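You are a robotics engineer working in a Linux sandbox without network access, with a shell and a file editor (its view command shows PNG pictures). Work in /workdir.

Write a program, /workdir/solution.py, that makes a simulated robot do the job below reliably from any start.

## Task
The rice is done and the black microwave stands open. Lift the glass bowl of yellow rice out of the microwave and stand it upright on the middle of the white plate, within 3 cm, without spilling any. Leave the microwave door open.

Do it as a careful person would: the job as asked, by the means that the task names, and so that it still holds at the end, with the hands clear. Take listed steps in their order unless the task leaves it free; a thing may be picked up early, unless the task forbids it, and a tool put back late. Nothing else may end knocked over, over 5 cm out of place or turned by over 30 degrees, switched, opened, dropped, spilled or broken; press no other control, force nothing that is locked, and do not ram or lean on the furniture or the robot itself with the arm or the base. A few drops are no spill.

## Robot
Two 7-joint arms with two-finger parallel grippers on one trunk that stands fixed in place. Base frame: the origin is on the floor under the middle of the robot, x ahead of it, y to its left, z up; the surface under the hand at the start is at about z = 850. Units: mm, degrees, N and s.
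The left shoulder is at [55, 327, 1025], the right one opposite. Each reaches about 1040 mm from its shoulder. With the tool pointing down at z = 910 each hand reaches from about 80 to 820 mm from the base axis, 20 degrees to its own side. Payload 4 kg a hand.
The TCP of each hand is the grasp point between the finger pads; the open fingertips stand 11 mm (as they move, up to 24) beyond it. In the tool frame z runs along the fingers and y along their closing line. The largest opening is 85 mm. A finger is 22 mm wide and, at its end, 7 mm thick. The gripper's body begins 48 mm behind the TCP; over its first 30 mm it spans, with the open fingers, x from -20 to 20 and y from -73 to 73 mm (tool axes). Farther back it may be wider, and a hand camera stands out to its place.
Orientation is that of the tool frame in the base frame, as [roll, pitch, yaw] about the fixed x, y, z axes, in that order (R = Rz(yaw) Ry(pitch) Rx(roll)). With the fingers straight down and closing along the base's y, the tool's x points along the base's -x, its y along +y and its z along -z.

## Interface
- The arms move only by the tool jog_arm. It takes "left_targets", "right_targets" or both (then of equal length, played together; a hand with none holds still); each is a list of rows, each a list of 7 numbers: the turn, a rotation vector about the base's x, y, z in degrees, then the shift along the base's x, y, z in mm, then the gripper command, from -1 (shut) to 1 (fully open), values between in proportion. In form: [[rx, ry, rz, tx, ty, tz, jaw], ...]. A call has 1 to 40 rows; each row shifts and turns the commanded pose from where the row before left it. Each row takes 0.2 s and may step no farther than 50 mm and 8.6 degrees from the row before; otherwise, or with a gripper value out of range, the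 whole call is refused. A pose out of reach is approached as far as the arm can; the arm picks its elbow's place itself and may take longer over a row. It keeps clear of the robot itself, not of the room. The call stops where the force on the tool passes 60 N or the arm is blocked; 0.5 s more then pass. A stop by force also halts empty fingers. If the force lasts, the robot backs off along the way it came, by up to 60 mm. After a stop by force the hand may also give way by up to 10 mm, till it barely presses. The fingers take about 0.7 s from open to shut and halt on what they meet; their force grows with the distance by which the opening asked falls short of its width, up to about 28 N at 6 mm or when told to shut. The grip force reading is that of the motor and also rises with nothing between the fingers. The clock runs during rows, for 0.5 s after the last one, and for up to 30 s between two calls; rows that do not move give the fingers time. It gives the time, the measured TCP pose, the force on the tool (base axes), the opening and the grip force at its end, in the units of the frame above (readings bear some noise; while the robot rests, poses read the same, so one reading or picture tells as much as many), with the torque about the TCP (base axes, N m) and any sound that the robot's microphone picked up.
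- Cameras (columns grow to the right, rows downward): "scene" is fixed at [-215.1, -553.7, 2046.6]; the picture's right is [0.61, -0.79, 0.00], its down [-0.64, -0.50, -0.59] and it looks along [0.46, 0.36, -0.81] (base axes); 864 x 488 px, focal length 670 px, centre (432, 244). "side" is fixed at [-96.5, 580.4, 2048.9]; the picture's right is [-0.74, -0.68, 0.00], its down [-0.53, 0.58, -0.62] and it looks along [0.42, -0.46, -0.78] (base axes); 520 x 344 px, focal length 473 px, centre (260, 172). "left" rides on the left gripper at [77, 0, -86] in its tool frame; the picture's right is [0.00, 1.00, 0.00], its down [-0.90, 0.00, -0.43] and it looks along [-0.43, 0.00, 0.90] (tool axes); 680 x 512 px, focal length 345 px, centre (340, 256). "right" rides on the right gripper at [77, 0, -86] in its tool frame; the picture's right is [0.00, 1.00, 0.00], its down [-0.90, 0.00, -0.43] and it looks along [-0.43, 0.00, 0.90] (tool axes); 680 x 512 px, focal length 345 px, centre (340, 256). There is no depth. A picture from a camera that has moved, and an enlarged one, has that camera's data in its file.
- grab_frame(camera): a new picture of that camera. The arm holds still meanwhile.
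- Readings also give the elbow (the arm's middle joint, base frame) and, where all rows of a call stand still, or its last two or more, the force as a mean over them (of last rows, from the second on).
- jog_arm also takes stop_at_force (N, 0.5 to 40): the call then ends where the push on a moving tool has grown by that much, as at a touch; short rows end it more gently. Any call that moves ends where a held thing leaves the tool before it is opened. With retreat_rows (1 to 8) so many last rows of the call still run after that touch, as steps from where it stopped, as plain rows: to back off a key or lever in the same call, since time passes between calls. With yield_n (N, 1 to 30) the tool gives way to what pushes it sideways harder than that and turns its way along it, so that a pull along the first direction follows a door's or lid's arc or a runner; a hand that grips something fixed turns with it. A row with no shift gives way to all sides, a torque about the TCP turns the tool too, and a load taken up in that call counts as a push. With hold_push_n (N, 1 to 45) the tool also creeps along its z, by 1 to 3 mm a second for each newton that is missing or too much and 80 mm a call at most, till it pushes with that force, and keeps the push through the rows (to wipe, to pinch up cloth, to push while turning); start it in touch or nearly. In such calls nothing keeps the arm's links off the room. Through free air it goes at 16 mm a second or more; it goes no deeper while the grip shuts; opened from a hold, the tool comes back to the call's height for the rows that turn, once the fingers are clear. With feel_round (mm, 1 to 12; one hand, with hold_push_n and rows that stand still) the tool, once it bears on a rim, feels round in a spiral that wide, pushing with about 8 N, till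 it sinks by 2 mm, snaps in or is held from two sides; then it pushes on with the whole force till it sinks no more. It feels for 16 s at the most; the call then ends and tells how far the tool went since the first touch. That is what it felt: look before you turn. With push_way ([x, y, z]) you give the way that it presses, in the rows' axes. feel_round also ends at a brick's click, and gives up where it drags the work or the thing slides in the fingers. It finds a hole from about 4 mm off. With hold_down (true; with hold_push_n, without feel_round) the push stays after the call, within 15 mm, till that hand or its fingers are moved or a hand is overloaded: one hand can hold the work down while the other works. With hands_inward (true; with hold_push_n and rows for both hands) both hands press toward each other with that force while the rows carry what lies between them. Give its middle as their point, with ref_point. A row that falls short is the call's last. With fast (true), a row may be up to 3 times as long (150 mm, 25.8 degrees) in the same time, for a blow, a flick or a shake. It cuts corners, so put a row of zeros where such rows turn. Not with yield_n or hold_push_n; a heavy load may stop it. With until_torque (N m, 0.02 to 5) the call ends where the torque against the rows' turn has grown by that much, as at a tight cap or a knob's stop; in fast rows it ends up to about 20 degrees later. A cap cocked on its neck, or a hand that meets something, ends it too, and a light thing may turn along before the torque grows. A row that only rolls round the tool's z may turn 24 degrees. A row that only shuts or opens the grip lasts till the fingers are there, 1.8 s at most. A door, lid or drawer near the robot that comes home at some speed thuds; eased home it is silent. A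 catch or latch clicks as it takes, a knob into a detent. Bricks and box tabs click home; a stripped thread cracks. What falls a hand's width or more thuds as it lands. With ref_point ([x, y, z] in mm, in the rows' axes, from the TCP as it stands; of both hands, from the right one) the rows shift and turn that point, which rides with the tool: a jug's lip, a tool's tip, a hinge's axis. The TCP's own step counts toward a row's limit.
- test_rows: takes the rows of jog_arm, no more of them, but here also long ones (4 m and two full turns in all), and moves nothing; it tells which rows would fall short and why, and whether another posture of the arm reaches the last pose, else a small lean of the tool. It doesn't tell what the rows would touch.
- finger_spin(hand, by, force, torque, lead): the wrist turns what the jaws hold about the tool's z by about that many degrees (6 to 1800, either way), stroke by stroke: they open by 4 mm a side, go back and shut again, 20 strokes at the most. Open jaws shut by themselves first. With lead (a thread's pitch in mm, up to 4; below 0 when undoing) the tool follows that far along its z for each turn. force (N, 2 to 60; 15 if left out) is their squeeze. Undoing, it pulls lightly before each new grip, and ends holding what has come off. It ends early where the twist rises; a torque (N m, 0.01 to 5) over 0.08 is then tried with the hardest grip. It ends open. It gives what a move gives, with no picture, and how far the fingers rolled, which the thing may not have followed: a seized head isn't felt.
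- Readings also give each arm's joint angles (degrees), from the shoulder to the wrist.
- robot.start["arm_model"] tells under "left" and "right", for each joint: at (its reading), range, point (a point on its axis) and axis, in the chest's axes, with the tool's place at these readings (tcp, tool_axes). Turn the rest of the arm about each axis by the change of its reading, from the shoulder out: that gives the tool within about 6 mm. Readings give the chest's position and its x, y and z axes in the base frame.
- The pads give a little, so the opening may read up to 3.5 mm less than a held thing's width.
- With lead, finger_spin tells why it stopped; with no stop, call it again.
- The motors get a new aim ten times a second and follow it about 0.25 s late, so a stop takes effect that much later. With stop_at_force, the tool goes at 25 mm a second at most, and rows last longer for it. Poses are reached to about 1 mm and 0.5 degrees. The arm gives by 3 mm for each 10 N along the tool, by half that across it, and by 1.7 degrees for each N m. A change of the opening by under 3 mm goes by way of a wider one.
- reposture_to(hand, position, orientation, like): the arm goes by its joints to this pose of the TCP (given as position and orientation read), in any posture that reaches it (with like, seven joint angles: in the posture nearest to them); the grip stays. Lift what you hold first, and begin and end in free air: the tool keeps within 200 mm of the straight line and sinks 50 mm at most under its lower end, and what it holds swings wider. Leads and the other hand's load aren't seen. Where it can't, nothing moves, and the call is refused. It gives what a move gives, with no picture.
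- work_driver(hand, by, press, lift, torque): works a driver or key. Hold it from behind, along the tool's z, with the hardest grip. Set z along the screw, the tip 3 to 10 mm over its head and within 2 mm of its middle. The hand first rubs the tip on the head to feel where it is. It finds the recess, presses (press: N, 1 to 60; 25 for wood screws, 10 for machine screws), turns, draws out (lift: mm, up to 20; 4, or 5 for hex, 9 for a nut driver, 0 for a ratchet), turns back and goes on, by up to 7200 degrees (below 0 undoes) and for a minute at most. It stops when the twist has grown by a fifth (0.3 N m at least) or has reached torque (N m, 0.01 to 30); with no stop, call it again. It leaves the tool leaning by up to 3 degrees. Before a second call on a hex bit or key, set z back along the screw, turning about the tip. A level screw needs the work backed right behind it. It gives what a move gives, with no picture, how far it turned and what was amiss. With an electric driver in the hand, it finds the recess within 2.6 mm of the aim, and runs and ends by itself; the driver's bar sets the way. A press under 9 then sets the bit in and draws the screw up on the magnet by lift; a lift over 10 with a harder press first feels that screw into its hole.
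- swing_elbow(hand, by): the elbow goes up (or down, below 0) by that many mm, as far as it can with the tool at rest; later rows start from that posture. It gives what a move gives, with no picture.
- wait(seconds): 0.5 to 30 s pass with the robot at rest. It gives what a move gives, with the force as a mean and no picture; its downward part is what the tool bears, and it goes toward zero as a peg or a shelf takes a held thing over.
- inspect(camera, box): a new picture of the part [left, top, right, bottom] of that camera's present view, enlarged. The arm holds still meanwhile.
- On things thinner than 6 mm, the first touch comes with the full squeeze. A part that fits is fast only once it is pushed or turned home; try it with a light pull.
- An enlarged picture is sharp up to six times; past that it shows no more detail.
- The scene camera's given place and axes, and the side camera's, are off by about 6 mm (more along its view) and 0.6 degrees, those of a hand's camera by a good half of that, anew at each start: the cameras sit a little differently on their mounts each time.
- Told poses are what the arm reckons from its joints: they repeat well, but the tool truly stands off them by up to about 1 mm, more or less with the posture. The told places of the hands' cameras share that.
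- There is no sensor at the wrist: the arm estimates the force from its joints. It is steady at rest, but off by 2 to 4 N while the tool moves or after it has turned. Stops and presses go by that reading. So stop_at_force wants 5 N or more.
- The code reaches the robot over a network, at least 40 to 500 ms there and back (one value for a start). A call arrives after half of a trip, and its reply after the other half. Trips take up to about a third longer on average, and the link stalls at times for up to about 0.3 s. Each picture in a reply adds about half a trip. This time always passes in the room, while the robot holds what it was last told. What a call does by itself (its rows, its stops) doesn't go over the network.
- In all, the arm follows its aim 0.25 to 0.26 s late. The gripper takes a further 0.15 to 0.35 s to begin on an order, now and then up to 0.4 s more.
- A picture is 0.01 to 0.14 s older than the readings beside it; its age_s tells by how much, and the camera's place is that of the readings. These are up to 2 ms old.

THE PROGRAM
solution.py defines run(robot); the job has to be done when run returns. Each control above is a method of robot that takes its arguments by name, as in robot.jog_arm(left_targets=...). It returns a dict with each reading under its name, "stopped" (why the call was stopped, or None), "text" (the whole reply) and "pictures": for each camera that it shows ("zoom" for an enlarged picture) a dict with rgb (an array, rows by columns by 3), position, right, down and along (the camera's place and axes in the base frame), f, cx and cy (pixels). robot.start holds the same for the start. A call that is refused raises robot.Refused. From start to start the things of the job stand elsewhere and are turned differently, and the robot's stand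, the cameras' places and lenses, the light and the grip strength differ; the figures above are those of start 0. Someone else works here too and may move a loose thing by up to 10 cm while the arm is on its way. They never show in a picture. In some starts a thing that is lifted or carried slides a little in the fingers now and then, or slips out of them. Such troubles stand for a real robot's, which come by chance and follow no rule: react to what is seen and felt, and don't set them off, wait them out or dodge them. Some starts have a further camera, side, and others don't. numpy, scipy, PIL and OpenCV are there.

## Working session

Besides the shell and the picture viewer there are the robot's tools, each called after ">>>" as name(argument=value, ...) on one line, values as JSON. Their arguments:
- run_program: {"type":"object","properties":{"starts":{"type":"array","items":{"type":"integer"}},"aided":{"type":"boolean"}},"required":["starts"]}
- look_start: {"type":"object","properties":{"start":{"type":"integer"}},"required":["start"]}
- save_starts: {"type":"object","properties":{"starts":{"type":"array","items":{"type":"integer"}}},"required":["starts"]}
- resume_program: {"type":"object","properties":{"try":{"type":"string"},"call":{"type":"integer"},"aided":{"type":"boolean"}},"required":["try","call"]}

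Start 0 reads:
t: 0.0
left_position: [374.0, 335.1, 983.4]
left_orientation: [180.0, 0.1, 179.9]
left_ft_force: [0.0, 0.0, 0.0]
left_ft_torque: [0.0, 0.0, 0.0]
left_finger_gap: 85.3
left_grip_force: 0.0
left_joint angles: [-119.2, -37.8, -78.1, 112.1, -37.7, 79.6, -127.9]
left_elbow: [179.0, 95.0, 1352.9]
right_position: [499.0, -335.8, 983.7]
right_orientation: [-180.0, 0.0, 179.9]
right_ft_force: [0.0, 0.0, 0.0]
right_ft_torque: [0.0, 0.0, 0.0]
right_finger_gap: 85.3
right_grip_force: 0.1
right_joint angles: [36.9, 28.0, 57.2, 93.9, -24.5, 71.8, -155.0]
right_elbow: [226.0, -215.0, 1394.1]
chest position: [0.1, 0.1, 1024.7]
chest axes: [[1.0, 0.0, 0.0], [0.0, 1.0, 0.0], [0.0, 0.0, 1.0]]
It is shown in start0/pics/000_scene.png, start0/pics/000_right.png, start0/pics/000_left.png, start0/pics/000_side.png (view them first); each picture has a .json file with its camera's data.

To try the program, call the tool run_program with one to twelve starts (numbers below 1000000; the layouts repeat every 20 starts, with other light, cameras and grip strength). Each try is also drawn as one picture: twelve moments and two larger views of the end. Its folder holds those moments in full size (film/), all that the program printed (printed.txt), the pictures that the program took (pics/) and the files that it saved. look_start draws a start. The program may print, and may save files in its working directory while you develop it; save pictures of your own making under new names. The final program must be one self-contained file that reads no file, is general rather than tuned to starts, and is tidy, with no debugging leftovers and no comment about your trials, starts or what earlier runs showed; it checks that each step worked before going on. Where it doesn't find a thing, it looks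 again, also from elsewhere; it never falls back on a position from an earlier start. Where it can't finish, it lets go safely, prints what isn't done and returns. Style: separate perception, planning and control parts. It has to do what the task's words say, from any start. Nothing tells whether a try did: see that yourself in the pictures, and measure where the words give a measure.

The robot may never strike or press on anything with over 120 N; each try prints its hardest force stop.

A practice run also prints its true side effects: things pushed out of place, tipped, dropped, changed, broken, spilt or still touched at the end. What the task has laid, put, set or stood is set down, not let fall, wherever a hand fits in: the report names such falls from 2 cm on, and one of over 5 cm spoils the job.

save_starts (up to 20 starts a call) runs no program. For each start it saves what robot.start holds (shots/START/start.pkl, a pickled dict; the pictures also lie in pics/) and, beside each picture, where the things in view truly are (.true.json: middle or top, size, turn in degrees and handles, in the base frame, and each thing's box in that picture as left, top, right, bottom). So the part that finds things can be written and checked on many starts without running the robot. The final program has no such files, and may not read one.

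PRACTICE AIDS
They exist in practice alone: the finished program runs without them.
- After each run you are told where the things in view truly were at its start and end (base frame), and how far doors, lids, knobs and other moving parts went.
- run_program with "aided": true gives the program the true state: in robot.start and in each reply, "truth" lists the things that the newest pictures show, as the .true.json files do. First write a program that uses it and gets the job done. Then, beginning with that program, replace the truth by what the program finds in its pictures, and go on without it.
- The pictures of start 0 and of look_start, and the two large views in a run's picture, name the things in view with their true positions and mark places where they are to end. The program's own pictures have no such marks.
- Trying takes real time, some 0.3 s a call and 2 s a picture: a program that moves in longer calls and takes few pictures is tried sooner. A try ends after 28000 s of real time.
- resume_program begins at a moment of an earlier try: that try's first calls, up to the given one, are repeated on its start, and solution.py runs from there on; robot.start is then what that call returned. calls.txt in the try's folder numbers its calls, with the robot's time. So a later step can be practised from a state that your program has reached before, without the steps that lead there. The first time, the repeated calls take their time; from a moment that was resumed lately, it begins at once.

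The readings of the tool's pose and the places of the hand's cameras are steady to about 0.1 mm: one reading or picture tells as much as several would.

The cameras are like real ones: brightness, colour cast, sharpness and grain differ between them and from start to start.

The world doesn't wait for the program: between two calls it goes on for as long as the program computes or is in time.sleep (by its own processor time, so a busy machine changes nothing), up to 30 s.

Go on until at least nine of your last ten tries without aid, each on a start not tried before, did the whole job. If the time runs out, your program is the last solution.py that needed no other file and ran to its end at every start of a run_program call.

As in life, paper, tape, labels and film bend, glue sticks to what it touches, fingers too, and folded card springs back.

```bash
cd /workdir; ls -laR . | head -50; cat start0/pics/*.json; nproc; free -g; python3 -c "import numpy, scipy, cv2, PIL; print(numpy.__version__, scipy.__version__, cv2.__version__, PIL.__version__)"; pip list 2>/dev/null
```

```text
.:
total 16
drwxr-xr-x  4 agent agent 4096 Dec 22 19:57 .
drwxr-xr-x 22 root  root  4096 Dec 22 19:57 ..
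drwxr-xr-x  2 agent agent 4096 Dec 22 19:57 pics
drwxr-xr-x  3 agent agent 4096 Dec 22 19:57 start0

./pics:
total 8
drwxr-xr-x 2 agent agent 4096 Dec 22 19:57 .
drwxr-xr-x 4 agent agent 4096 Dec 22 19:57 ..

./start0:
total 12
drwxr-xr-x 3 agent agent 4096 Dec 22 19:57 .
drwxr-xr-x 4 agent agent 4096 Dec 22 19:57 ..
drwxr-xr-x 2 agent agent 4096 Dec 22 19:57 pics

./start0/pics:
total 1648
drwxr-xr-x 2 agent agent   4096 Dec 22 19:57 .
drwxr-xr-x 3 agent agent   4096 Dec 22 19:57 ..
-rw-r--r-- 1 agent agent    195 Jan  1  1970 000_left.json
-rw-r--r-- 1 agent agent 471977 Jan  1  1970 000_left.png
-rw-r--r-- 1 agent agent    196 Jan  1  1970 000_right.json
-rw-r--r-- 1 agent agent 333966 Jan  1  1970 000_right.png
-rw-r--r-- 1 agent agent    198 Jan  1  1970 000_scene.json
-rw-r--r-- 1 agent agent 566303 Jan  1  1970 000_scene.png
-rw-r--r-- 1 agent agent    196 Jan  1  1970 000_side.json
-rw-r--r-- 1 agent agent 279817 Jan  1  1970 000_side.png
{"position": [296.6, 336.3, 1069.1], "right": [0.0007, 1.0, -0.0013], "down": [0.9023, -0.0001, 0.4311], "along": [0.4311, -0.0016, -0.9023], "f": 345.0, "cx": 340.0, "cy": 256.0, "age_s": 0.046}{"position": [421.0, -335.7, 1069.4], "right": [0.0012, 1.0, -0.0007], "down": [0.9026, -0.0007, 0.4306], "along": [0.4306, -0.0012, -0.9026], "f": 345.0, "cx": 340.0, "cy": 256.0, "age_s": 0.032}{"position": [-215.1, -553.7, 2046.6], "right": [0.6129, -0.7902, 0.0], "down": [-0.6398, -0.4963, -0.5868], "along": [0.4637, 0.3596, -0.8097], "f": 670.4, "cx": 432.0, "cy": 244.0, "age_s": 0.052}{"position": [-96.5, 580.4, 2048.9], "right": [-0.7365, -0.6764, 0.0], "down": [-0.5288, 0.5758, -0.6236], "along": [0.4218, -0.4593, -0.7817], "f": 472.6, "cx": 260.0, "cy": 172.0, "age_s": 0.03}2
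               total        used        free      shared  buff/cache   available
Mem:               3           0           3           0           0           3
Swap:              0           0           0
2.3.5 1.16.1 4.12.0 12.3.0
```

View /workdir/start0/pics/000_scene.png

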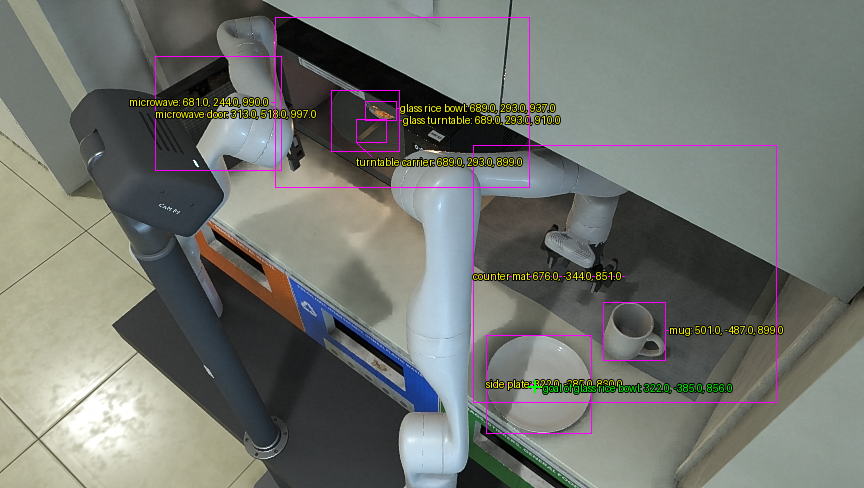

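View /workdir/start0/pics/000_right.png

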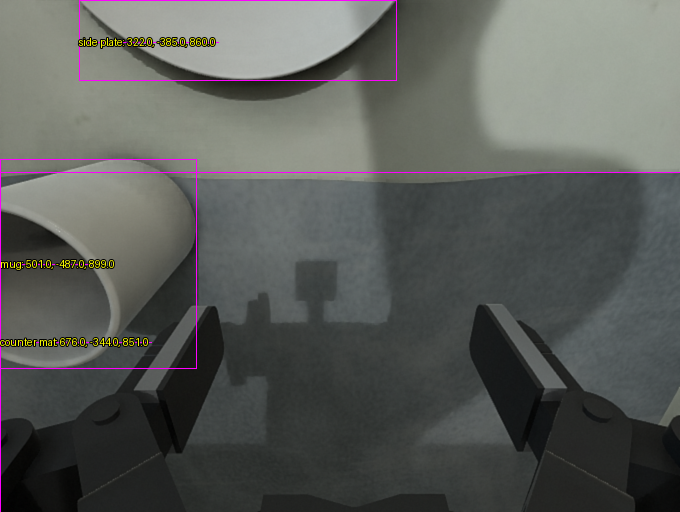

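View /workdir/start0/pics/000_left.png

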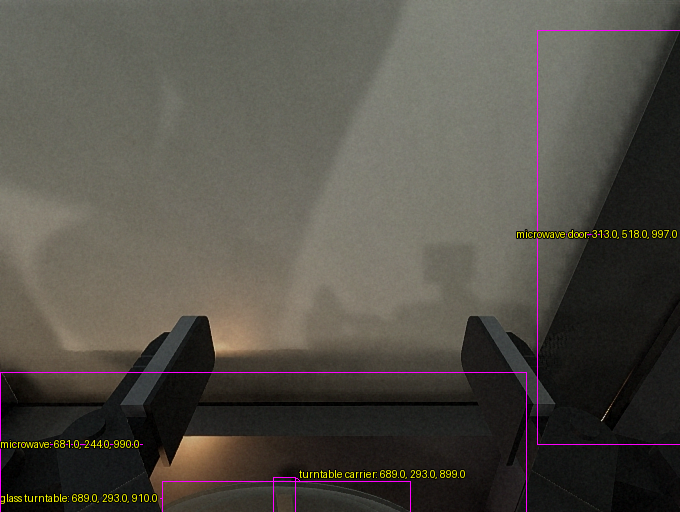

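View /workdir/start0/pics/000_side.png

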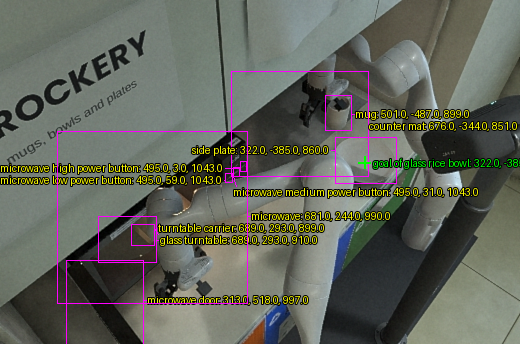

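>>> save_starts(starts=[0,1,2,3,4,5,6,7,8,9,10,11,12,13,14,15,16,17,18,19])

```text
shots/0: start.pkl, pics/000_scene.true.json, pics/000_right.true.json, pics/000_left.true.json, pics/000_side.true.json
shots/1: start.pkl, pics/000_scene.true.json, pics/000_right.true.json, pics/000_left.true.json
shots/2: start.pkl, pics/000_scene.true.json, pics/000_right.true.json, pics/000_left.true.json, pics/000_side.true.json
shots/3: start.pkl, pics/000_scene.true.json, pics/000_right.true.json, pics/000_left.true.json, pics/000_side.true.json
shots/4: start.pkl, pics/000_scene.true.json, pics/000_right.true.json, pics/000_left.true.json, pics/000_side.true.json
shots/5: start.pkl, pics/000_scene.true.json, pics/000_right.true.json, pics/000_left.true.json
shots/6: start.pkl, pics/000_scene.true.json, pics/000_right.true.json, pics/000_left.true.json
shots/7: start.pkl, pics/000_scene.true.json, pics/000_right.true.json, pics/000_left.true.json
shots/8: start.pkl, pics/000_scene.true.json, pics/000_right.true.json, pics/000_left.true.json, pics/000_side.true.json
shots/9: start.pkl, pics/000_scene.true.json, pics/000_right.true.json, pics/000_left.true.json, pics/000_side.true.json
shots/10: start.pkl, pics/000_scene.true.json, pics/000_right.true.json, pics/000_left.true.json, pics/000_side.true.json
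shots/11: start.pkl, pics/000_scene.true.json, pics/000_right.true.json, pics/000_left.true.json, pics/000_side.true.json
shots/12: start.pkl, pics/000_scene.true.json, pics/000_right.true.json, pics/000_left.true.json, pics/000_side.true.json
shots/13: start.pkl, pics/000_scene.true.json, pics/000_right.true.json, pics/000_left.true.json, pics/000_side.true.json
shots/14: start.pkl, pics/000_scene.true.json, pics/000_right.true.json, pics/000_left.true.json, pics/000_side.true.json
shots/15: start.pkl, pics/000_scene.true.json, pics/000_right.true.json, pics/000_left.true.json
shots/16: start.pkl, pics/000_scene.true.json, pics/000_right.true.json, pics/000_left.true.json
shots/17: start.pkl, pics/000_scene.true.json, pics/000_right.true.json, pics/000_left.true.json, pics/000_side.true.json
shots/18: start.pkl, pics/000_scene.true.json, pics/000_right.true.json, pics/000_left.true.json, pics/000_side.true.json
shots/19: start.pkl, pics/000_scene.true.json, pics/000_right.true.json, pics/000_left.true.json, pics/000_side.true.json
```

```bash
cd /workdir; ls shots/0 shots/0/pics; cat shots/0/pics/000_scene.true.json; echo; cat shots/0/pics/000_side.true.json; python3 -c "
import pickle
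s=pickle.load(open('shots/0/start.pkl','rb'))
for k,v in s.items():
    if k=='pictures':
        for c,p in v.items(): print(c,{kk:(vv.shape if hasattr(vv,'shape') else vv) for kk,vv in p.items()})
    else: print(k,repr(v))
"
```

```text
shots/0:
pics
start.pkl

shots/0/pics:
000_left.json
000_left.png
000_left.true.json
000_right.json
000_right.png
000_right.true.json
000_scene.json
000_scene.png
000_scene.true.json
000_side.json
000_side.png
000_side.true.json
{"time_s": 0.0, "things": [{"name": "glass rice bowl", "centre": [689.0, 293.0, 937.0], "size": [120.0, 120.0, 56.0], "yaw": -90.0, "tilt": 0, "foot_top_z": [908.0, 965.0], "box": [365, 101, 396, 120]}, {"name": "side plate", "top": [322.0, -385.0, 856.0], "size": [117.0, 117.0], "yaw": 87.0}, {"name": "mug", "centre": [501.0, -487.0, 899.0], "size": [116.0, 78.0, 95.0], "yaw": -90.0, "tilt": 0, "foot_top_z": [851.0, 947.0], "handles": [[501.0, -541.0, 907.0]], "box": [603, 302, 665, 360]}, {"name": "microwave door", "centre": [313.0, 518.0, 997.0], "handles": [[158.0, 531.0, 1122.0]], "moves": "turns", "axis": [0.0, 0.0, -1.0], "pivot": [516.0, 495.0, 1000.0], "now": 95.0, "shut_open": [0.0, 100.0], "box": [155, 56, 281, 170]}, {"name": "counter mat", "centre": [676.0, -344.0, 851.0], "corners": [[879.0, -642.0, 851.0], [877.0, -46.0, 851.0], [475.0, -43.0, 851.0], [477.0, -639.0, 851.0]], "top_z": 852.0, "own_corners": [[475.0, -43.0, 851.0], [477.0, -639.0, 851.0], [879.0, -642.0, 851.0], [877.0, -46.0, 851.0]], "lies_open": 1.0, "box": [473, 145, 776, 402]}, {"name": "side plate", "centre": [322.0, -385.0, 860.0], "size": [200.0, 197.0, 20.0], "yaw": 87.0, "tilt": 0, "foot_top_z": [850.0, 870.0], "box": [486, 335, 591, 433]}, {"name": "microwave low power button", "centre": [495.0, 59.0, 1043.0], "handles":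 [[493.0, 59.0, 1043.0]], "moves": "slides", "axis": [1.0, 0.0, 0.0], "now": -0.0, "shut_open": [0.0, 1.0]}, {"name": "glass turntable", "centre": [689.0, 293.0, 910.0], "size": [288.0, 288.0, 18.0], "yaw": -90.0, "tilt": 0, "foot_top_z": [901.0, 919.0], "box": [331, 90, 399, 151]}, {"name": "turntable carrier", "centre": [689.0, 293.0, 899.0], "moves": "turns", "axis": [0.0, 0.0, 1.0], "pivot": [689.0, 293.0, 893.0], "now": -0.0, "shut_open": [0.0, 90.0], "box": [356, 119, 386, 142]}, {"name": "microwave medium power button", "centre": [495.0, 31.0, 1043.0], "handles": [[493.0, 31.0, 1043.0]], "moves": "slides", "axis": [1.0, 0.0, 0.0], "now": -0.0, "shut_open": [0.0, 1.0]}, {"name": "microwave high power button", "centre": [495.0, 3.0, 1043.0], "handles": [[493.0, 3.0, 1043.0]], "moves": "slides", "axis": [1.0, 0.0, 0.0], "now": -0.0, "shut_open": [0.0, 1.0]}, {"name": "microwave", "centre": [681.0, 244.0, 990.0], "size": [517.0, 374.0, 280.0], "yaw": -90.0, "tilt": 0, "foot_top_z": [850.0, 1130.0], "box": [275, 17, 529, 187]}]}
{"time_s": 0.0, "things": [{"name": "glass rice bowl", "centre": [689.0, 293.0, 937.0], "size": [120.0, 120.0, 56.0], "yaw": -90.0, "tilt": 0, "foot_top_z": [908.0, 965.0]}, {"name": "side plate", "top": [322.0, -385.0, 856.0], "size": [117.0, 117.0], "yaw": 87.0}, {"name": "mug", "centre": [501.0, -487.0, 899.0], "size": [116.0, 78.0, 95.0], "yaw": -90.0, "tilt": 0, "foot_top_z": [851.0, 947.0], "handles": [[501.0, -541.0, 907.0]], "box": [325, 95, 351, 130]}, {"name": "microwave door", "centre": [313.0, 518.0, 997.0], "handles": [[158.0, 531.0, 1122.0]], "moves": "turns", "axis": [0.0, 0.0, -1.0], "pivot": [516.0, 495.0, 1000.0], "now": 95.0, "shut_open": [0.0, 100.0], "box": [66, 260, 143, 344]}, {"name": "counter mat", "centre": [676.0, -344.0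, 851.0], "corners": [[879.0, -642.0, 851.0], [877.0, -46.0, 851.0], [475.0, -43.0, 851.0], [477.0, -639.0, 851.0]], "top_z": 852.0, "own_corners": [[475.0, -43.0, 851.0], [477.0, -639.0, 851.0], [879.0, -642.0, 851.0], [877.0, -46.0, 851.0]], "lies_open": 1.0, "box": [231, 71, 368, 176]}, {"name": "side plate", "centre": [322.0, -385.0, 860.0], "size": [200.0, 197.0, 20.0], "yaw": 87.0, "tilt": 0, "foot_top_z": [850.0, 870.0], "box": [335, 137, 396, 183]}, {"name": "microwave low power button", "centre": [495.0, 59.0, 1043.0], "handles": [[493.0, 59.0, 1043.0]], "moves": "slides", "axis": [1.0, 0.0, 0.0], "now": -0.0, "shut_open": [0.0, 1.0], "box": [225, 173, 232, 182]}, {"name": "glass turntable", "centre": [689.0, 293.0, 910.0], "size": [288.0, 288.0, 18.0], "yaw": -90.0, "tilt": 0, "foot_top_z": [901.0, 919.0], "box": [98, 216, 156, 262]}, {"name": "turntable carrier", "centre": [689.0, 293.0, 899.0], "moves": "turns", "axis": [0.0, 0.0, 1.0], "pivot": [689.0, 293.0, 893.0], "now": -0.0, "shut_open": [0.0, 90.0], "box": [131, 224, 154, 245]}, {"name": "microwave medium power button", "centre": [495.0, 31.0, 1043.0], "handles": [[493.0, 31.0, 1043.0]], "moves": "slides", "axis": [1.0, 0.0, 0.0], "now": -0.0, "shut_open": [0.0, 1.0], "box": [233, 167, 239, 176]}, {"name": "microwave high power button", "centre": [495.0, 3.0, 1043.0], "handles": [[493.0, 3.0, 1043.0]], "moves": "slides", "axis": [1.0, 0.0, 0.0], "now": -0.0, "shut_open": [0.0, 1.0], "box": [240, 161, 246, 171]}, {"name": "microwave", "centre": [681.0, 244.0, 990.0], "size": [517.0, 374.0, 280.0], "yaw": -90.0, "tilt": 0, "foot_top_z": [850.0, 1130.0], "box": [57, 131, 247, 303]}]}stopped None
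text 't: 0.0\nleft_position: [374.0, 335.1, 983.4]\nleft_orientation: [180.0, 0.1, 179.9]\nleft_ft_force: [0.0, 0.0, 0.0]\nleft_ft_torque: [0.0, 0.0, 0.0]\nleft_finger_gap: 85.3\nleft_grip_force: 0.0\nleft_joint angles: [-119.2, -37.8, -78.1, 112.1, -37.7, 79.6, -127.9]\nleft_elbow: [179.0, 95.0, 1352.9]\nright_position: [499.0, -335.8, 983.7]\nright_orientation: [-180.0, 0.0, 179.9]\nright_ft_force: [0.0, 0.0, 0.0]\nright_ft_torque: [0.0, 0.0, 0.0]\nright_finger_gap: 85.3\nright_grip_force: 0.1\nright_joint angles: [36.9, 28.0, 57.2, 93.9, -24.5, 71.8, -155.0]\nright_elbow: [226.0, -215.0, 1394.1]\nchest position: [0.1, 0.1, 1024.7]\nchest axes: [[1.0, 0.0, 0.0], [0.0, 1.0, 0.0], [0.0, 0.0, 1.0]]'
t 0.0
left_position [374.0, 335.1, 983.4]
left_orientation [180.0, 0.1, 179.9]
left_ft_force [0.0, 0.0, 0.0]
left_ft_torque [0.0, 0.0, 0.0]
left_finger_gap 85.3
left_grip_force 0.0
left_joint angles [-119.2, -37.8, -78.1, 112.1, -37.7, 79.6, -127.9]
left_elbow [179.0, 95.0, 1352.9]
right_position [499.0, -335.8, 983.7]
right_orientation [-180.0, 0.0, 179.9]
right_ft_force [0.0, 0.0, 0.0]
right_ft_torque [0.0, 0.0, 0.0]
right_finger_gap 85.3
right_grip_force 0.1
right_joint angles [36.9, 28.0, 57.2, 93.9, -24.5, 71.8, -155.0]
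right_elbow [226.0, -215.0, 1394.1]
chest position [0.1, 0.1, 1024.7]
chest axes [[1.0, 0.0, 0.0], [0.0, 1.0, 0.0], [0.0, 0.0, 1.0]]
scene {'position': (3,), 'right': (3,), 'down': (3,), 'along': (3,), 'f': 670.4, 'cx': 432.0, 'cy': 244.0, 'age_s': 0.052, 'rgb': (488, 864, 3)}
right {'position': (3,), 'right': (3,), 'down': (3,), 'along': (3,), 'f': 345.0, 'cx': 340.0, 'cy': 256.0, 'age_s': 0.032, 'rgb': (512, 680, 3)}
left {'position': (3,), 'right': (3,), 'down': (3,), 'along': (3,), 'f': 345.0, 'cx': 340.0, 'cy': 256.0, 'age_s': 0.046, 'rgb': (512, 680, 3)}
side {'position': (3,), 'right': (3,), 'down': (3,), 'along': (3,), 'f': 472.6, 'cx': 260.0, 'cy': 172.0, 'age_s': 0.03, 'rgb': (344, 520, 3)}
arm_model {'left': {'at': [-119.21, -37.85, -78.12, 112.08, -37.67, 79.6, -127.9], 'range': [[-175.0, 175.0], [-126.0, 126.0], [-175.0, 175.0], [2.0, 145.0], [-175.0, 175.0], [-117.0, 117.0], [-175.0, 175.0]], 'point': [[60.0, 330.0, -128.4], [55.3, 327.4, 0.0], [112.7, 211.6, 166.1], [179.3, 95.3, 328.4], [309.0, 253.2, 287.1], [373.3, 335.3, 268.1], [373.6, 335.1, 100.6]], 'axis': [[0.0, 0.0, -1.0], [-0.8728, -0.4881, 0.0], [0.2994, -0.5355, 0.7897], [-0.5568, 0.574, 0.6004], [0.6054, 0.7754, -0.1798], [-0.7883, 0.6153, -0.0009], [0.0011, 0.0, -1.0]], 'slides': [False, False, False, False, False, False, False], 'tcp': [373.8, 335.1, -41.4], 'tool_axes': [[-1.0, 0.0012, -0.0011], [0.0012, 1.0, 0.0], [0.0011, 0.0, -1.0]]}, 'right': {'at': [36.92, 27.96, 57.17, 93.85, -24.53, 71.75, -155.03], 'range': [[-175.0, 175.0], [-126.0, 126.0], [-175.0, 175.0], [2.0, 145.0], [-175.0, 175.0], [-117.0, 117.0], [-175.0, 175.0]], 'point': [[60.0, -330.0, -128.4], [63.2, -334.3, 0.0], [145.9, -280.2, 185.8], [226.5, -215.3, 369.1], [407.5, -293.5, 301.4], [498.7, -336.0, 268.3], [498.9, -335.8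, 100.8]], 'axis': [[0.0, 0.0, 1.0], [-0.6007, 0.7995, 0.0], [-0.3748, -0.2816, -0.8833], [0.2678, 0.8793, -0.3939], [-0.8604, 0.4023, 0.313], [0.4237, 0.9058, 0.0005], [-0.0004, -0.0004, 1.0]], 'slides': [False, False, False, False, False, False, False], 'tcp': [498.9, -335.7, -41.2], 'tool_axes': [[-1.0, 0.0018, -0.0004], [0.0018, 1.0, 0.0004], [0.0004, 0.0004, -1.0]]}}
```

```bash
cd /workdir; mkdir -p dev; cat > dev/summ.py <<'E'
import json,pickle,glob,sys
for s in range(20):
    T={}
    for f in glob.glob(f'shots/{s}/pics/*.true.json'):
        for t in json.load(open(f))['things']:
            k=t['name']+('_top' if 'top' in t else '')
            T[k]=t
    st=pickle.load(open(f'shots/{s}/start.pkl','rb'))
    print('==',s,'L',st['left_position'],st['left_orientation'],'R',st['right_position'],st['right_orientation'],'chest',st['chest position'], 'scene',st['pictures']['scene']['position'].round(),st['pictures']['scene']['f'],st['pictures']['scene']['rgb'].shape, st['pictures']['left']['f'])
    for k in sorted(T):
        t=T[k]
        if 'button' in k or 'carrier' in k: continue
        print('   ',k,t.get('centre',t.get('top')),t.get('size'),t.get('yaw'),t.get('foot_top_z',''),t.get('pivot',''),t.get('now',''))
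E
python3 dev/summ.py
```

```text
== 0 L [374.0, 335.1, 983.4] [180.0, 0.1, 179.9] R [499.0, -335.8, 983.7] [-180.0, 0.0, 179.9] chest [0.1, 0.1, 1024.7] scene [-215. -554. 2047.] 670.4 (488, 864, 3) 345.0
    counter mat [676.0, -344.0, 851.0] None None   
    glass rice bowl [689.0, 293.0, 937.0] [120.0, 120.0, 56.0] -90.0 [908.0, 965.0]  
    glass turntable [689.0, 293.0, 910.0] [288.0, 288.0, 18.0] -90.0 [901.0, 919.0]  
    microwave [681.0, 244.0, 990.0] [517.0, 374.0, 280.0] -90.0 [850.0, 1130.0]  
    microwave door [313.0, 518.0, 997.0] None None  [516.0, 495.0, 1000.0] 95.0
    mug [501.0, -487.0, 899.0] [116.0, 78.0, 95.0] -90.0 [851.0, 947.0]  
    side plate [322.0, -385.0, 860.0] [200.0, 197.0, 20.0] 87.0 [850.0, 870.0]  
    side plate_top [322.0, -385.0, 856.0] [117.0, 117.0] 87.0   
== 1 L [373.5, 335.2, 983.1] [-180.0, 0.0, 179.9] R [499.1, -335.3, 983.1] [-180.0, 0.0, -179.9] chest [0.1, 0.1, 1024.8] scene [  25.   -6. 1498.] 340.7 (488, 864, 3) 345.0
    counter mat [676.0, -344.0, 851.0] None None   
    glass turntable [689.0, 293.0, 910.0] [288.0, 288.0, 18.0] -90.0 [901.0, 919.0]  
    microwave [681.0, 244.0, 990.0] [517.0, 374.0, 280.0] -90.0 [850.0, 1130.0]  
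    microwave door [313.0, 518.0, 997.0] None None  [516.0, 495.0, 1000.0] 95.0
    mug [501.0, -487.0, 899.0] [116.0, 78.0, 95.0] -90.0 [851.0, 947.0]  
    side plate [297.0, -319.0, 860.0] [200.0, 197.0, 20.0] -89.0 [850.0, 870.0]  
    side plate_top [297.0, -319.0, 856.0] [117.0, 117.0] -89.0   
== 2 L [498.5, 335.8, 983.2] [-180.0, 0.0, -179.9] R [499.0, -335.4, 983.1] [-180.0, 0.0, 180.0] chest [0.1, 0.1, 1024.8] scene [-184. -616. 1276.] 593.0 (488, 864, 3) 345.0
    counter mat [726.0, -394.0, 851.0] None None   
    glass rice bowl [739.0, 243.0, 937.0] [120.0, 120.0, 56.0] -90.0 [908.0, 965.0]  
    glass turntable [739.0, 243.0, 910.0] [288.0, 288.0, 18.0] -90.0 [901.0, 919.0]  
    microwave [731.0, 194.0, 990.0] [517.0, 374.0, 280.0] -90.0 [850.0, 1130.0]  
    microwave door [363.0, 468.0, 997.0] None None  [566.0, 445.0, 1000.0] 95.0
    mug [551.0, -537.0, 899.0] [116.0, 78.0, 95.0] -90.0 [851.0, 947.0]  
    side plate [370.0, -350.0, 860.0] [200.0, 197.0, 20.0] 92.0 [850.0, 870.0]  
    side plate_top [370.0, -350.0, 856.0] [117.0, 117.0] 92.0   
== 3 L [424.0, 177.9, 1120.6] [-180.0, 0.0, -180.0] R [337.4, -166.7, 1170.0] [180.0, 0.0, 179.9] chest [-0.1, -0.2, 1024.8] scene [  45. -664. 1366.] 553.0 (488, 864, 3) 345.0
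    glass rice bowl [889.0, 193.0, 937.0] [120.0, 120.0, 56.0] -90.0 [908.0, 965.0]  
    microwave door [513.0, 418.0, 997.0] None None  [716.0, 395.0, 1000.0] 95.0
    side plate [522.0, -315.0, 860.0] [200.0, 197.0, 20.0] 24.0 [850.0, 870.0]  
    side plate_top [522.0, -315.0, 856.0] [117.0, 117.0] 24.0   
== 4 L [305.6, 566.3, 1121.5] [179.9, -0.1, -180.0] R [336.1, -169.4, 1120.6] [-180.0, 0.1, -179.9] chest [-0.0, -0.0, 1024.8] scene [ 122.  599. 1830.] 670.4 (488, 864, 3) 345.0
    glass rice bowl [739.0, 343.0, 937.0] [120.0, 120.0, 56.0] -90.0 [908.0, 965.0]  
    microwave door [363.0, 568.0, 997.0] None None  [566.0, 545.0, 1000.0] 95.0
    mug [551.0, -437.0, 899.0] [116.0, 78.0, 95.0] -90.0 [851.0, 947.0]  
    side plate [375.0, -341.0, 860.0] [200.0, 197.0, 20.0] 2.0 [850.0, 870.0]  
    side plate_top [375.0, -341.0, 856.0] [117.0, 117.0] 2.0   
== 5 L [435.7, 147.5, 1121.0] [-180.0, 0.0, -180.0] R [334.9, -172.7, 1174.7] [180.0, 0.0, 179.9] chest [0.1, 0.0, 1024.8] scene [ 181.  665. 1357.] 670.4 (488, 864, 3) 345.0
    glass rice bowl [889.0, 193.0, 937.0] [120.0, 120.0, 56.0] -90.0 [908.0, 965.0]  
    microwave door [513.0, 418.0, 997.0] None None  [716.0, 395.0, 1000.0] 95.0
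    side plate [507.0, -201.0, 860.0] [200.0, 197.0, 20.0] 178.0 [850.0, 870.0]  
    side plate_top [507.0, -201.0, 856.0] [117.0, 117.0] 178.0   
== 6 L [346.1, 147.4, 1219.1] [-180.0, 0.0, -180.0] R [350.9, -133.4, 1189.0] [179.9, 0.0, -179.9] chest [-0.0, -0.1, 1024.8] scene [  30.    0. 1505.] 370.5 (488, 864, 3) 345.0
    glass rice bowl [789.0, 193.0, 937.0] [120.0, 120.0, 56.0] -90.0 [908.0, 965.0]  
    microwave door [413.0, 418.0, 997.0] None None  [616.0, 395.0, 1000.0] 95.0
    side plate [426.0, -241.0, 860.0] [200.0, 197.0, 20.0] 159.0 [850.0, 870.0]  
    side plate_top [426.0, -241.0, 856.0] [117.0, 117.0] 159.0   
== 7 L [373.7, 335.3, 983.1] [180.0, 0.1, 179.9] R [499.0, -335.3, 983.5] [-180.0, 0.0, 180.0] chest [-0.1, 0.2, 1025.0] scene [  18.   26. 1494.] 335.2 (488, 864, 3) 345.0
    counter mat [676.0, -395.0, 851.0] None None   
    glass turntable [689.0, 243.0, 910.0] [288.0, 288.0, 18.0] -90.0 [901.0, 919.0]  
    microwave [681.0, 194.0, 990.0] [517.0, 374.0, 280.0] -90.0 [850.0, 1130.0]  
    microwave door [313.0, 468.0, 997.0] None None  [516.0, 445.0, 1000.0] 95.0
    mug [500.0, -537.0, 899.0] [116.0, 78.0, 95.0] -90.0 [851.0, 947.0]  
    side plate [467.0, -177.0, 861.0] [200.0, 197.0, 20.0] 179.0 [849.0, 874.0]  
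    side plate_top [467.0, -177.0, 857.0] [117.0, 117.0] 179.0   
== 8 L [498.8, 335.6, 983.5] [180.0, 0.1, -180.0] R [338.0, -164.5, 1120.5] [180.0, 0.0, -179.9] chest [0.2, 0.0, 1024.7] scene [-141. -637. 1260.] 642.4 (488, 864, 3) 345.0
    glass rice bowl [739.0, 243.0, 937.0] [120.0, 120.0, 56.0] -90.0 [908.0, 965.0]  
    glass turntable [739.0, 243.0, 910.0] [288.0, 288.0, 18.0] -90.0 [901.0, 919.0]  
    microwave [731.0, 194.0, 990.0] [517.0, 374.0, 280.0] -90.0 [850.0, 1130.0]  
    microwave door [363.0, 468.0, 997.0] None None  [566.0, 445.0, 1000.0] 95.0
    side plate [386.0, -331.0, 860.0] [200.0, 197.0, 20.0] -15.0 [850.0, 870.0]  
    side plate_top [386.0, -331.0, 856.0] [117.0, 117.0] -15.0   
== 9 L [420.3, 184.9, 1121.1] [-180.0, 0.1, 179.9] R [419.6, -189.0, 1155.6] [-180.0, 0.0, 180.0] chest [0.1, -0.0, 1025.0] scene [ 168. -848. 1852.] 670.4 (488, 864, 3) 345.0
    glass rice bowl [889.0, 193.0, 937.0] [120.0, 120.0, 56.0] -90.0 [908.0, 965.0]  
    microwave door [513.0, 418.0, 997.0] None None  [716.0, 395.0, 1000.0] 95.0
    side plate [575.0, -307.0, 860.0] [200.0, 197.0, 20.0] 121.0 [850.0, 870.0]  
    side plate_top [575.0, -307.0, 856.0] [117.0, 117.0] 121.0   
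== 10 L [316.1, 568.7, 1201.8] [180.0, 0.0, 180.0] R [353.8, -128.5, 1164.9] [180.0, 0.1, 180.0] chest [-0.0, -0.0, 1024.8] scene [ -59. -600. 1382.] 655.9 (488, 864, 3) 345.0
    glass rice bowl [789.0, 293.0, 937.0] [120.0, 120.0, 56.0] -90.0 [908.0, 965.0]  
    microwave door [413.0, 518.0, 997.0] None None  [616.0, 495.0, 1000.0] 95.0
    side plate [543.0, -299.0, 861.0] [200.0, 197.0, 20.0] -79.0 [849.0, 873.0]  
    side plate_top [543.0, -299.0, 857.0] [117.0, 117.0] -79.0   
== 11 L [264.8, 613.6, 1203.0] [180.0, -0.1, 179.9] R [383.2, -255.6, 1148.7] [180.0, 0.1, 180.0] chest [0.1, 0.0, 1024.9] scene [ 117. -866. 1994.] 670.4 (488, 864, 3) 345.0
    microwave door [513.0, 418.0, 997.0] None None  [716.0, 395.0, 1000.0] 95.0
    side plate [614.0, -354.0, 860.0] [200.0, 197.0, 20.0] 7.0 [850.0, 870.0]  
    side plate_top [614.0, -354.0, 856.0] [117.0, 117.0] 7.0   
== 12 L [363.4, 257.5, 983.2] [180.0, 0.0, 179.9] R [499.1, -335.5, 983.6] [-180.0, 0.1, -180.0] chest [-0.0, 0.1, 1024.7] scene [ -56. -714. 1217.] 627.1 (488, 864, 3) 345.0
    counter mat [676.0, -444.0, 851.0] None None   
    glass rice bowl [689.0, 193.0, 937.0] [120.0, 120.0, 56.0] -90.0 [908.0, 965.0]  
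    glass turntable [689.0, 193.0, 910.0] [288.0, 288.0, 18.0] -90.0 [901.0, 919.0]  
    microwave [681.0, 144.0, 990.0] [517.0, 374.0, 280.0] -90.0 [850.0, 1130.0]  
    microwave door [313.0, 418.0, 997.0] None None  [516.0, 395.0, 1000.0] 95.0
    mug [501.0, -587.0, 899.0] [116.0, 78.0, 95.0] -90.0 [851.0, 947.0]  
    side plate [410.0, -298.0, 860.0] [200.0, 197.0, 20.0] 54.0 [850.0, 870.0]  
    side plate_top [410.0, -298.0, 856.0] [117.0, 117.0] 54.0   
== 13 L [425.5, 173.4, 1120.5] [180.0, 0.0, 179.9] R [425.1, -176.0, 1120.7] [-180.0, 0.0, 179.9] chest [-0.0, -0.1, 1024.6] scene [ 212. -562. 1527.] 511.5 (488, 864, 3) 345.0
    glass rice bowl [889.0, 193.0, 937.0] [120.0, 120.0, 56.0] -90.0 [908.0, 965.0]  
    microwave door [513.0, 418.0, 997.0] None None  [716.0, 395.0, 1000.0] 95.0
    side plate [668.0, -304.0, 861.0] [200.0, 197.0, 20.0] 115.0 [848.0, 874.0]  
    side plate_top [668.0, -304.0, 857.0] [117.0, 117.0] 115.0   
== 14 L [351.0, 135.7, 1234.0] [180.0, 0.0, -180.0] R [323.6, -192.2, 1228.6] [179.9, 0.0, 179.9] chest [-0.1, 0.2, 1024.8] scene [ -36. -650. 1199.] 649.7 (488, 864, 3) 345.0
    glass rice bowl [789.0, 193.0, 937.0] [120.0, 120.0, 56.0] -90.0 [908.0, 965.0]  
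    microwave door [413.0, 418.0, 997.0] None None  [616.0, 395.0, 1000.0] 95.0
    side plate [492.0, -297.0, 860.0] [200.0, 197.0, 20.0] 95.0 [850.0, 870.0]  
    side plate_top [492.0, -297.0, 856.0] [117.0, 117.0] 95.0   
== 15 L [359.0, 111.5, 1194.8] [-180.0, 0.0, 179.9] R [314.9, -205.7, 1199.1] [180.0, 0.0, -180.0] chest [-0.1, -0.0, 1025.0] scene [ -83. -599. 1202.] 670.4 (488, 864, 3) 345.0
    glass rice bowl [789.0, 193.0, 937.0] [120.0, 120.0, 56.0] -90.0 [908.0, 965.0]  
    microwave door [413.0, 418.0, 997.0] None None  [616.0, 395.0, 1000.0] 95.0
    side plate_top [561.0, -372.0, 857.0] [117.0, 117.0] -92.0   
== 16 L [255.2, 621.4, 1121.0] [179.9, 0.0, -179.9] R [419.5, -189.2, 1154.2] [-179.8, 0.1, -179.9] chest [0.1, 0.1, 1025.0] scene [ -694. -1079.  1539.] 670.4 (488, 864, 3) 345.0
    glass rice bowl [839.0, 243.0, 937.0] [120.0, 120.0, 56.0] -90.0 [908.0, 965.0]  
    microwave door [463.0, 468.0, 997.0] None None  [666.0, 445.0, 1000.0] 95.0
    side plate [497.0, -337.0, 860.0] [200.0, 197.0, 20.0] 79.0 [850.0, 870.0]  
    side plate_top [497.0, -337.0, 856.0] [117.0, 117.0] 79.0   
== 17 L [327.7, 555.6, 1190.6] [180.0, 0.2, 180.0] R [351.7, -133.3, 1210.1] [-180.0, 0.0, -180.0] chest [-0.1, 0.2, 1024.7] scene [-455. -740. 1518.] 670.4 (488, 864, 3) 345.0
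    glass rice bowl [789.0, 293.0, 937.0] [120.0, 120.0, 56.0] -90.0 [908.0, 965.0]  
    microwave door [413.0, 518.0, 997.0] None None  [616.0, 495.0, 1000.0] 95.0
    side plate [420.0, -363.0, 860.0] [200.0, 197.0, 20.0] -100.0 [850.0, 870.0]  
    side plate_top [420.0, -363.0, 856.0] [117.0, 117.0] -100.0   
== 18 L [352.6, 131.2, 1160.9] [180.0, 0.1, 180.0] R [348.9, -140.8, 1246.6] [180.0, 0.0, -180.0] chest [-0.0, 0.1, 1024.5] scene [ 266. -461. 1681.] 572.3 (488, 864, 3) 345.0
    glass rice bowl [789.0, 243.0, 937.0] [120.0, 120.0, 56.0] -90.0 [908.0, 965.0]  
    microwave door [413.0, 468.0, 997.0] None None  [616.0, 445.0, 1000.0] 95.0
    side plate_top [565.0, -254.0, 857.0] [117.0, 117.0] 109.0   
== 19 L [373.0, 335.6, 983.1] [-180.0, 0.0, -179.9] R [498.7, -335.3, 983.1] [179.9, 0.0, 179.9] chest [-0.1, -0.1, 1024.7] scene [-268.  821. 1710.] 670.4 (488, 864, 3) 345.0
    counter mat [676.0, -344.0, 851.0] None None   
    glass rice bowl [689.0, 293.0, 937.0] [120.0, 120.0, 56.0] -90.0 [908.0, 965.0]  
    glass turntable [689.0, 293.0, 910.0] [288.0, 288.0, 18.0] -90.0 [901.0, 919.0]  
    microwave [681.0, 244.0, 990.0] [517.0, 374.0, 280.0] -90.0 [850.0, 1130.0]  
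    microwave door [313.0, 518.0, 997.0] None None  [516.0, 495.0, 1000.0] 95.0
    mug [501.0, -487.0, 899.0] [116.0, 78.0, 95.0] -90.0 [851.0, 947.0]  
    side plate [318.0, -284.0, 860.0] [200.0, 197.0, 20.0] 15.0 [850.0, 870.0]  
    side plate_top [318.0, -284.0, 856.0] [117.0, 117.0] 15.0   
```

```bash
cd /workdir; cat > dev/mont.py <<'E'
import sys,cv2,numpy as np
def mont(files,cols,out,w=None):
    ims=[cv2.imread(f) if isinstance(f,str) else f for f in files]
    if w is None: w=ims[0].shape[1]
    h=int(w*ims[0].shape[0]/ims[0].shape[1])
    ims=[cv2.resize(i,(w,h),interpolation=cv2.INTER_AREA) for i in ims]
    while len(ims)%cols: ims.append(np.zeros_like(ims[0]))
    cv2.imwrite(out,np.vstack([np.hstack(ims[i:i+cols]) for i in range(0,len(ims),cols)]))
if __name__=='__main__':
    mont(sys.argv[4:],int(sys.argv[2]),sys.argv[1],int(sys.argv[3]))
E
python3 dev/mont.py dev/m1.png 3 660 $(for i in 0 1 2 3 4 5 6 7 8 9 10 11; do echo shots/$i/pics/000_scene.png; done); python3 dev/mont.py dev/m2.png 3 660 $(for i in 12 13 14 15 16 17 18 19; do echo shots/$i/pics/000_scene.png; done)
```

```text
(no output)
```

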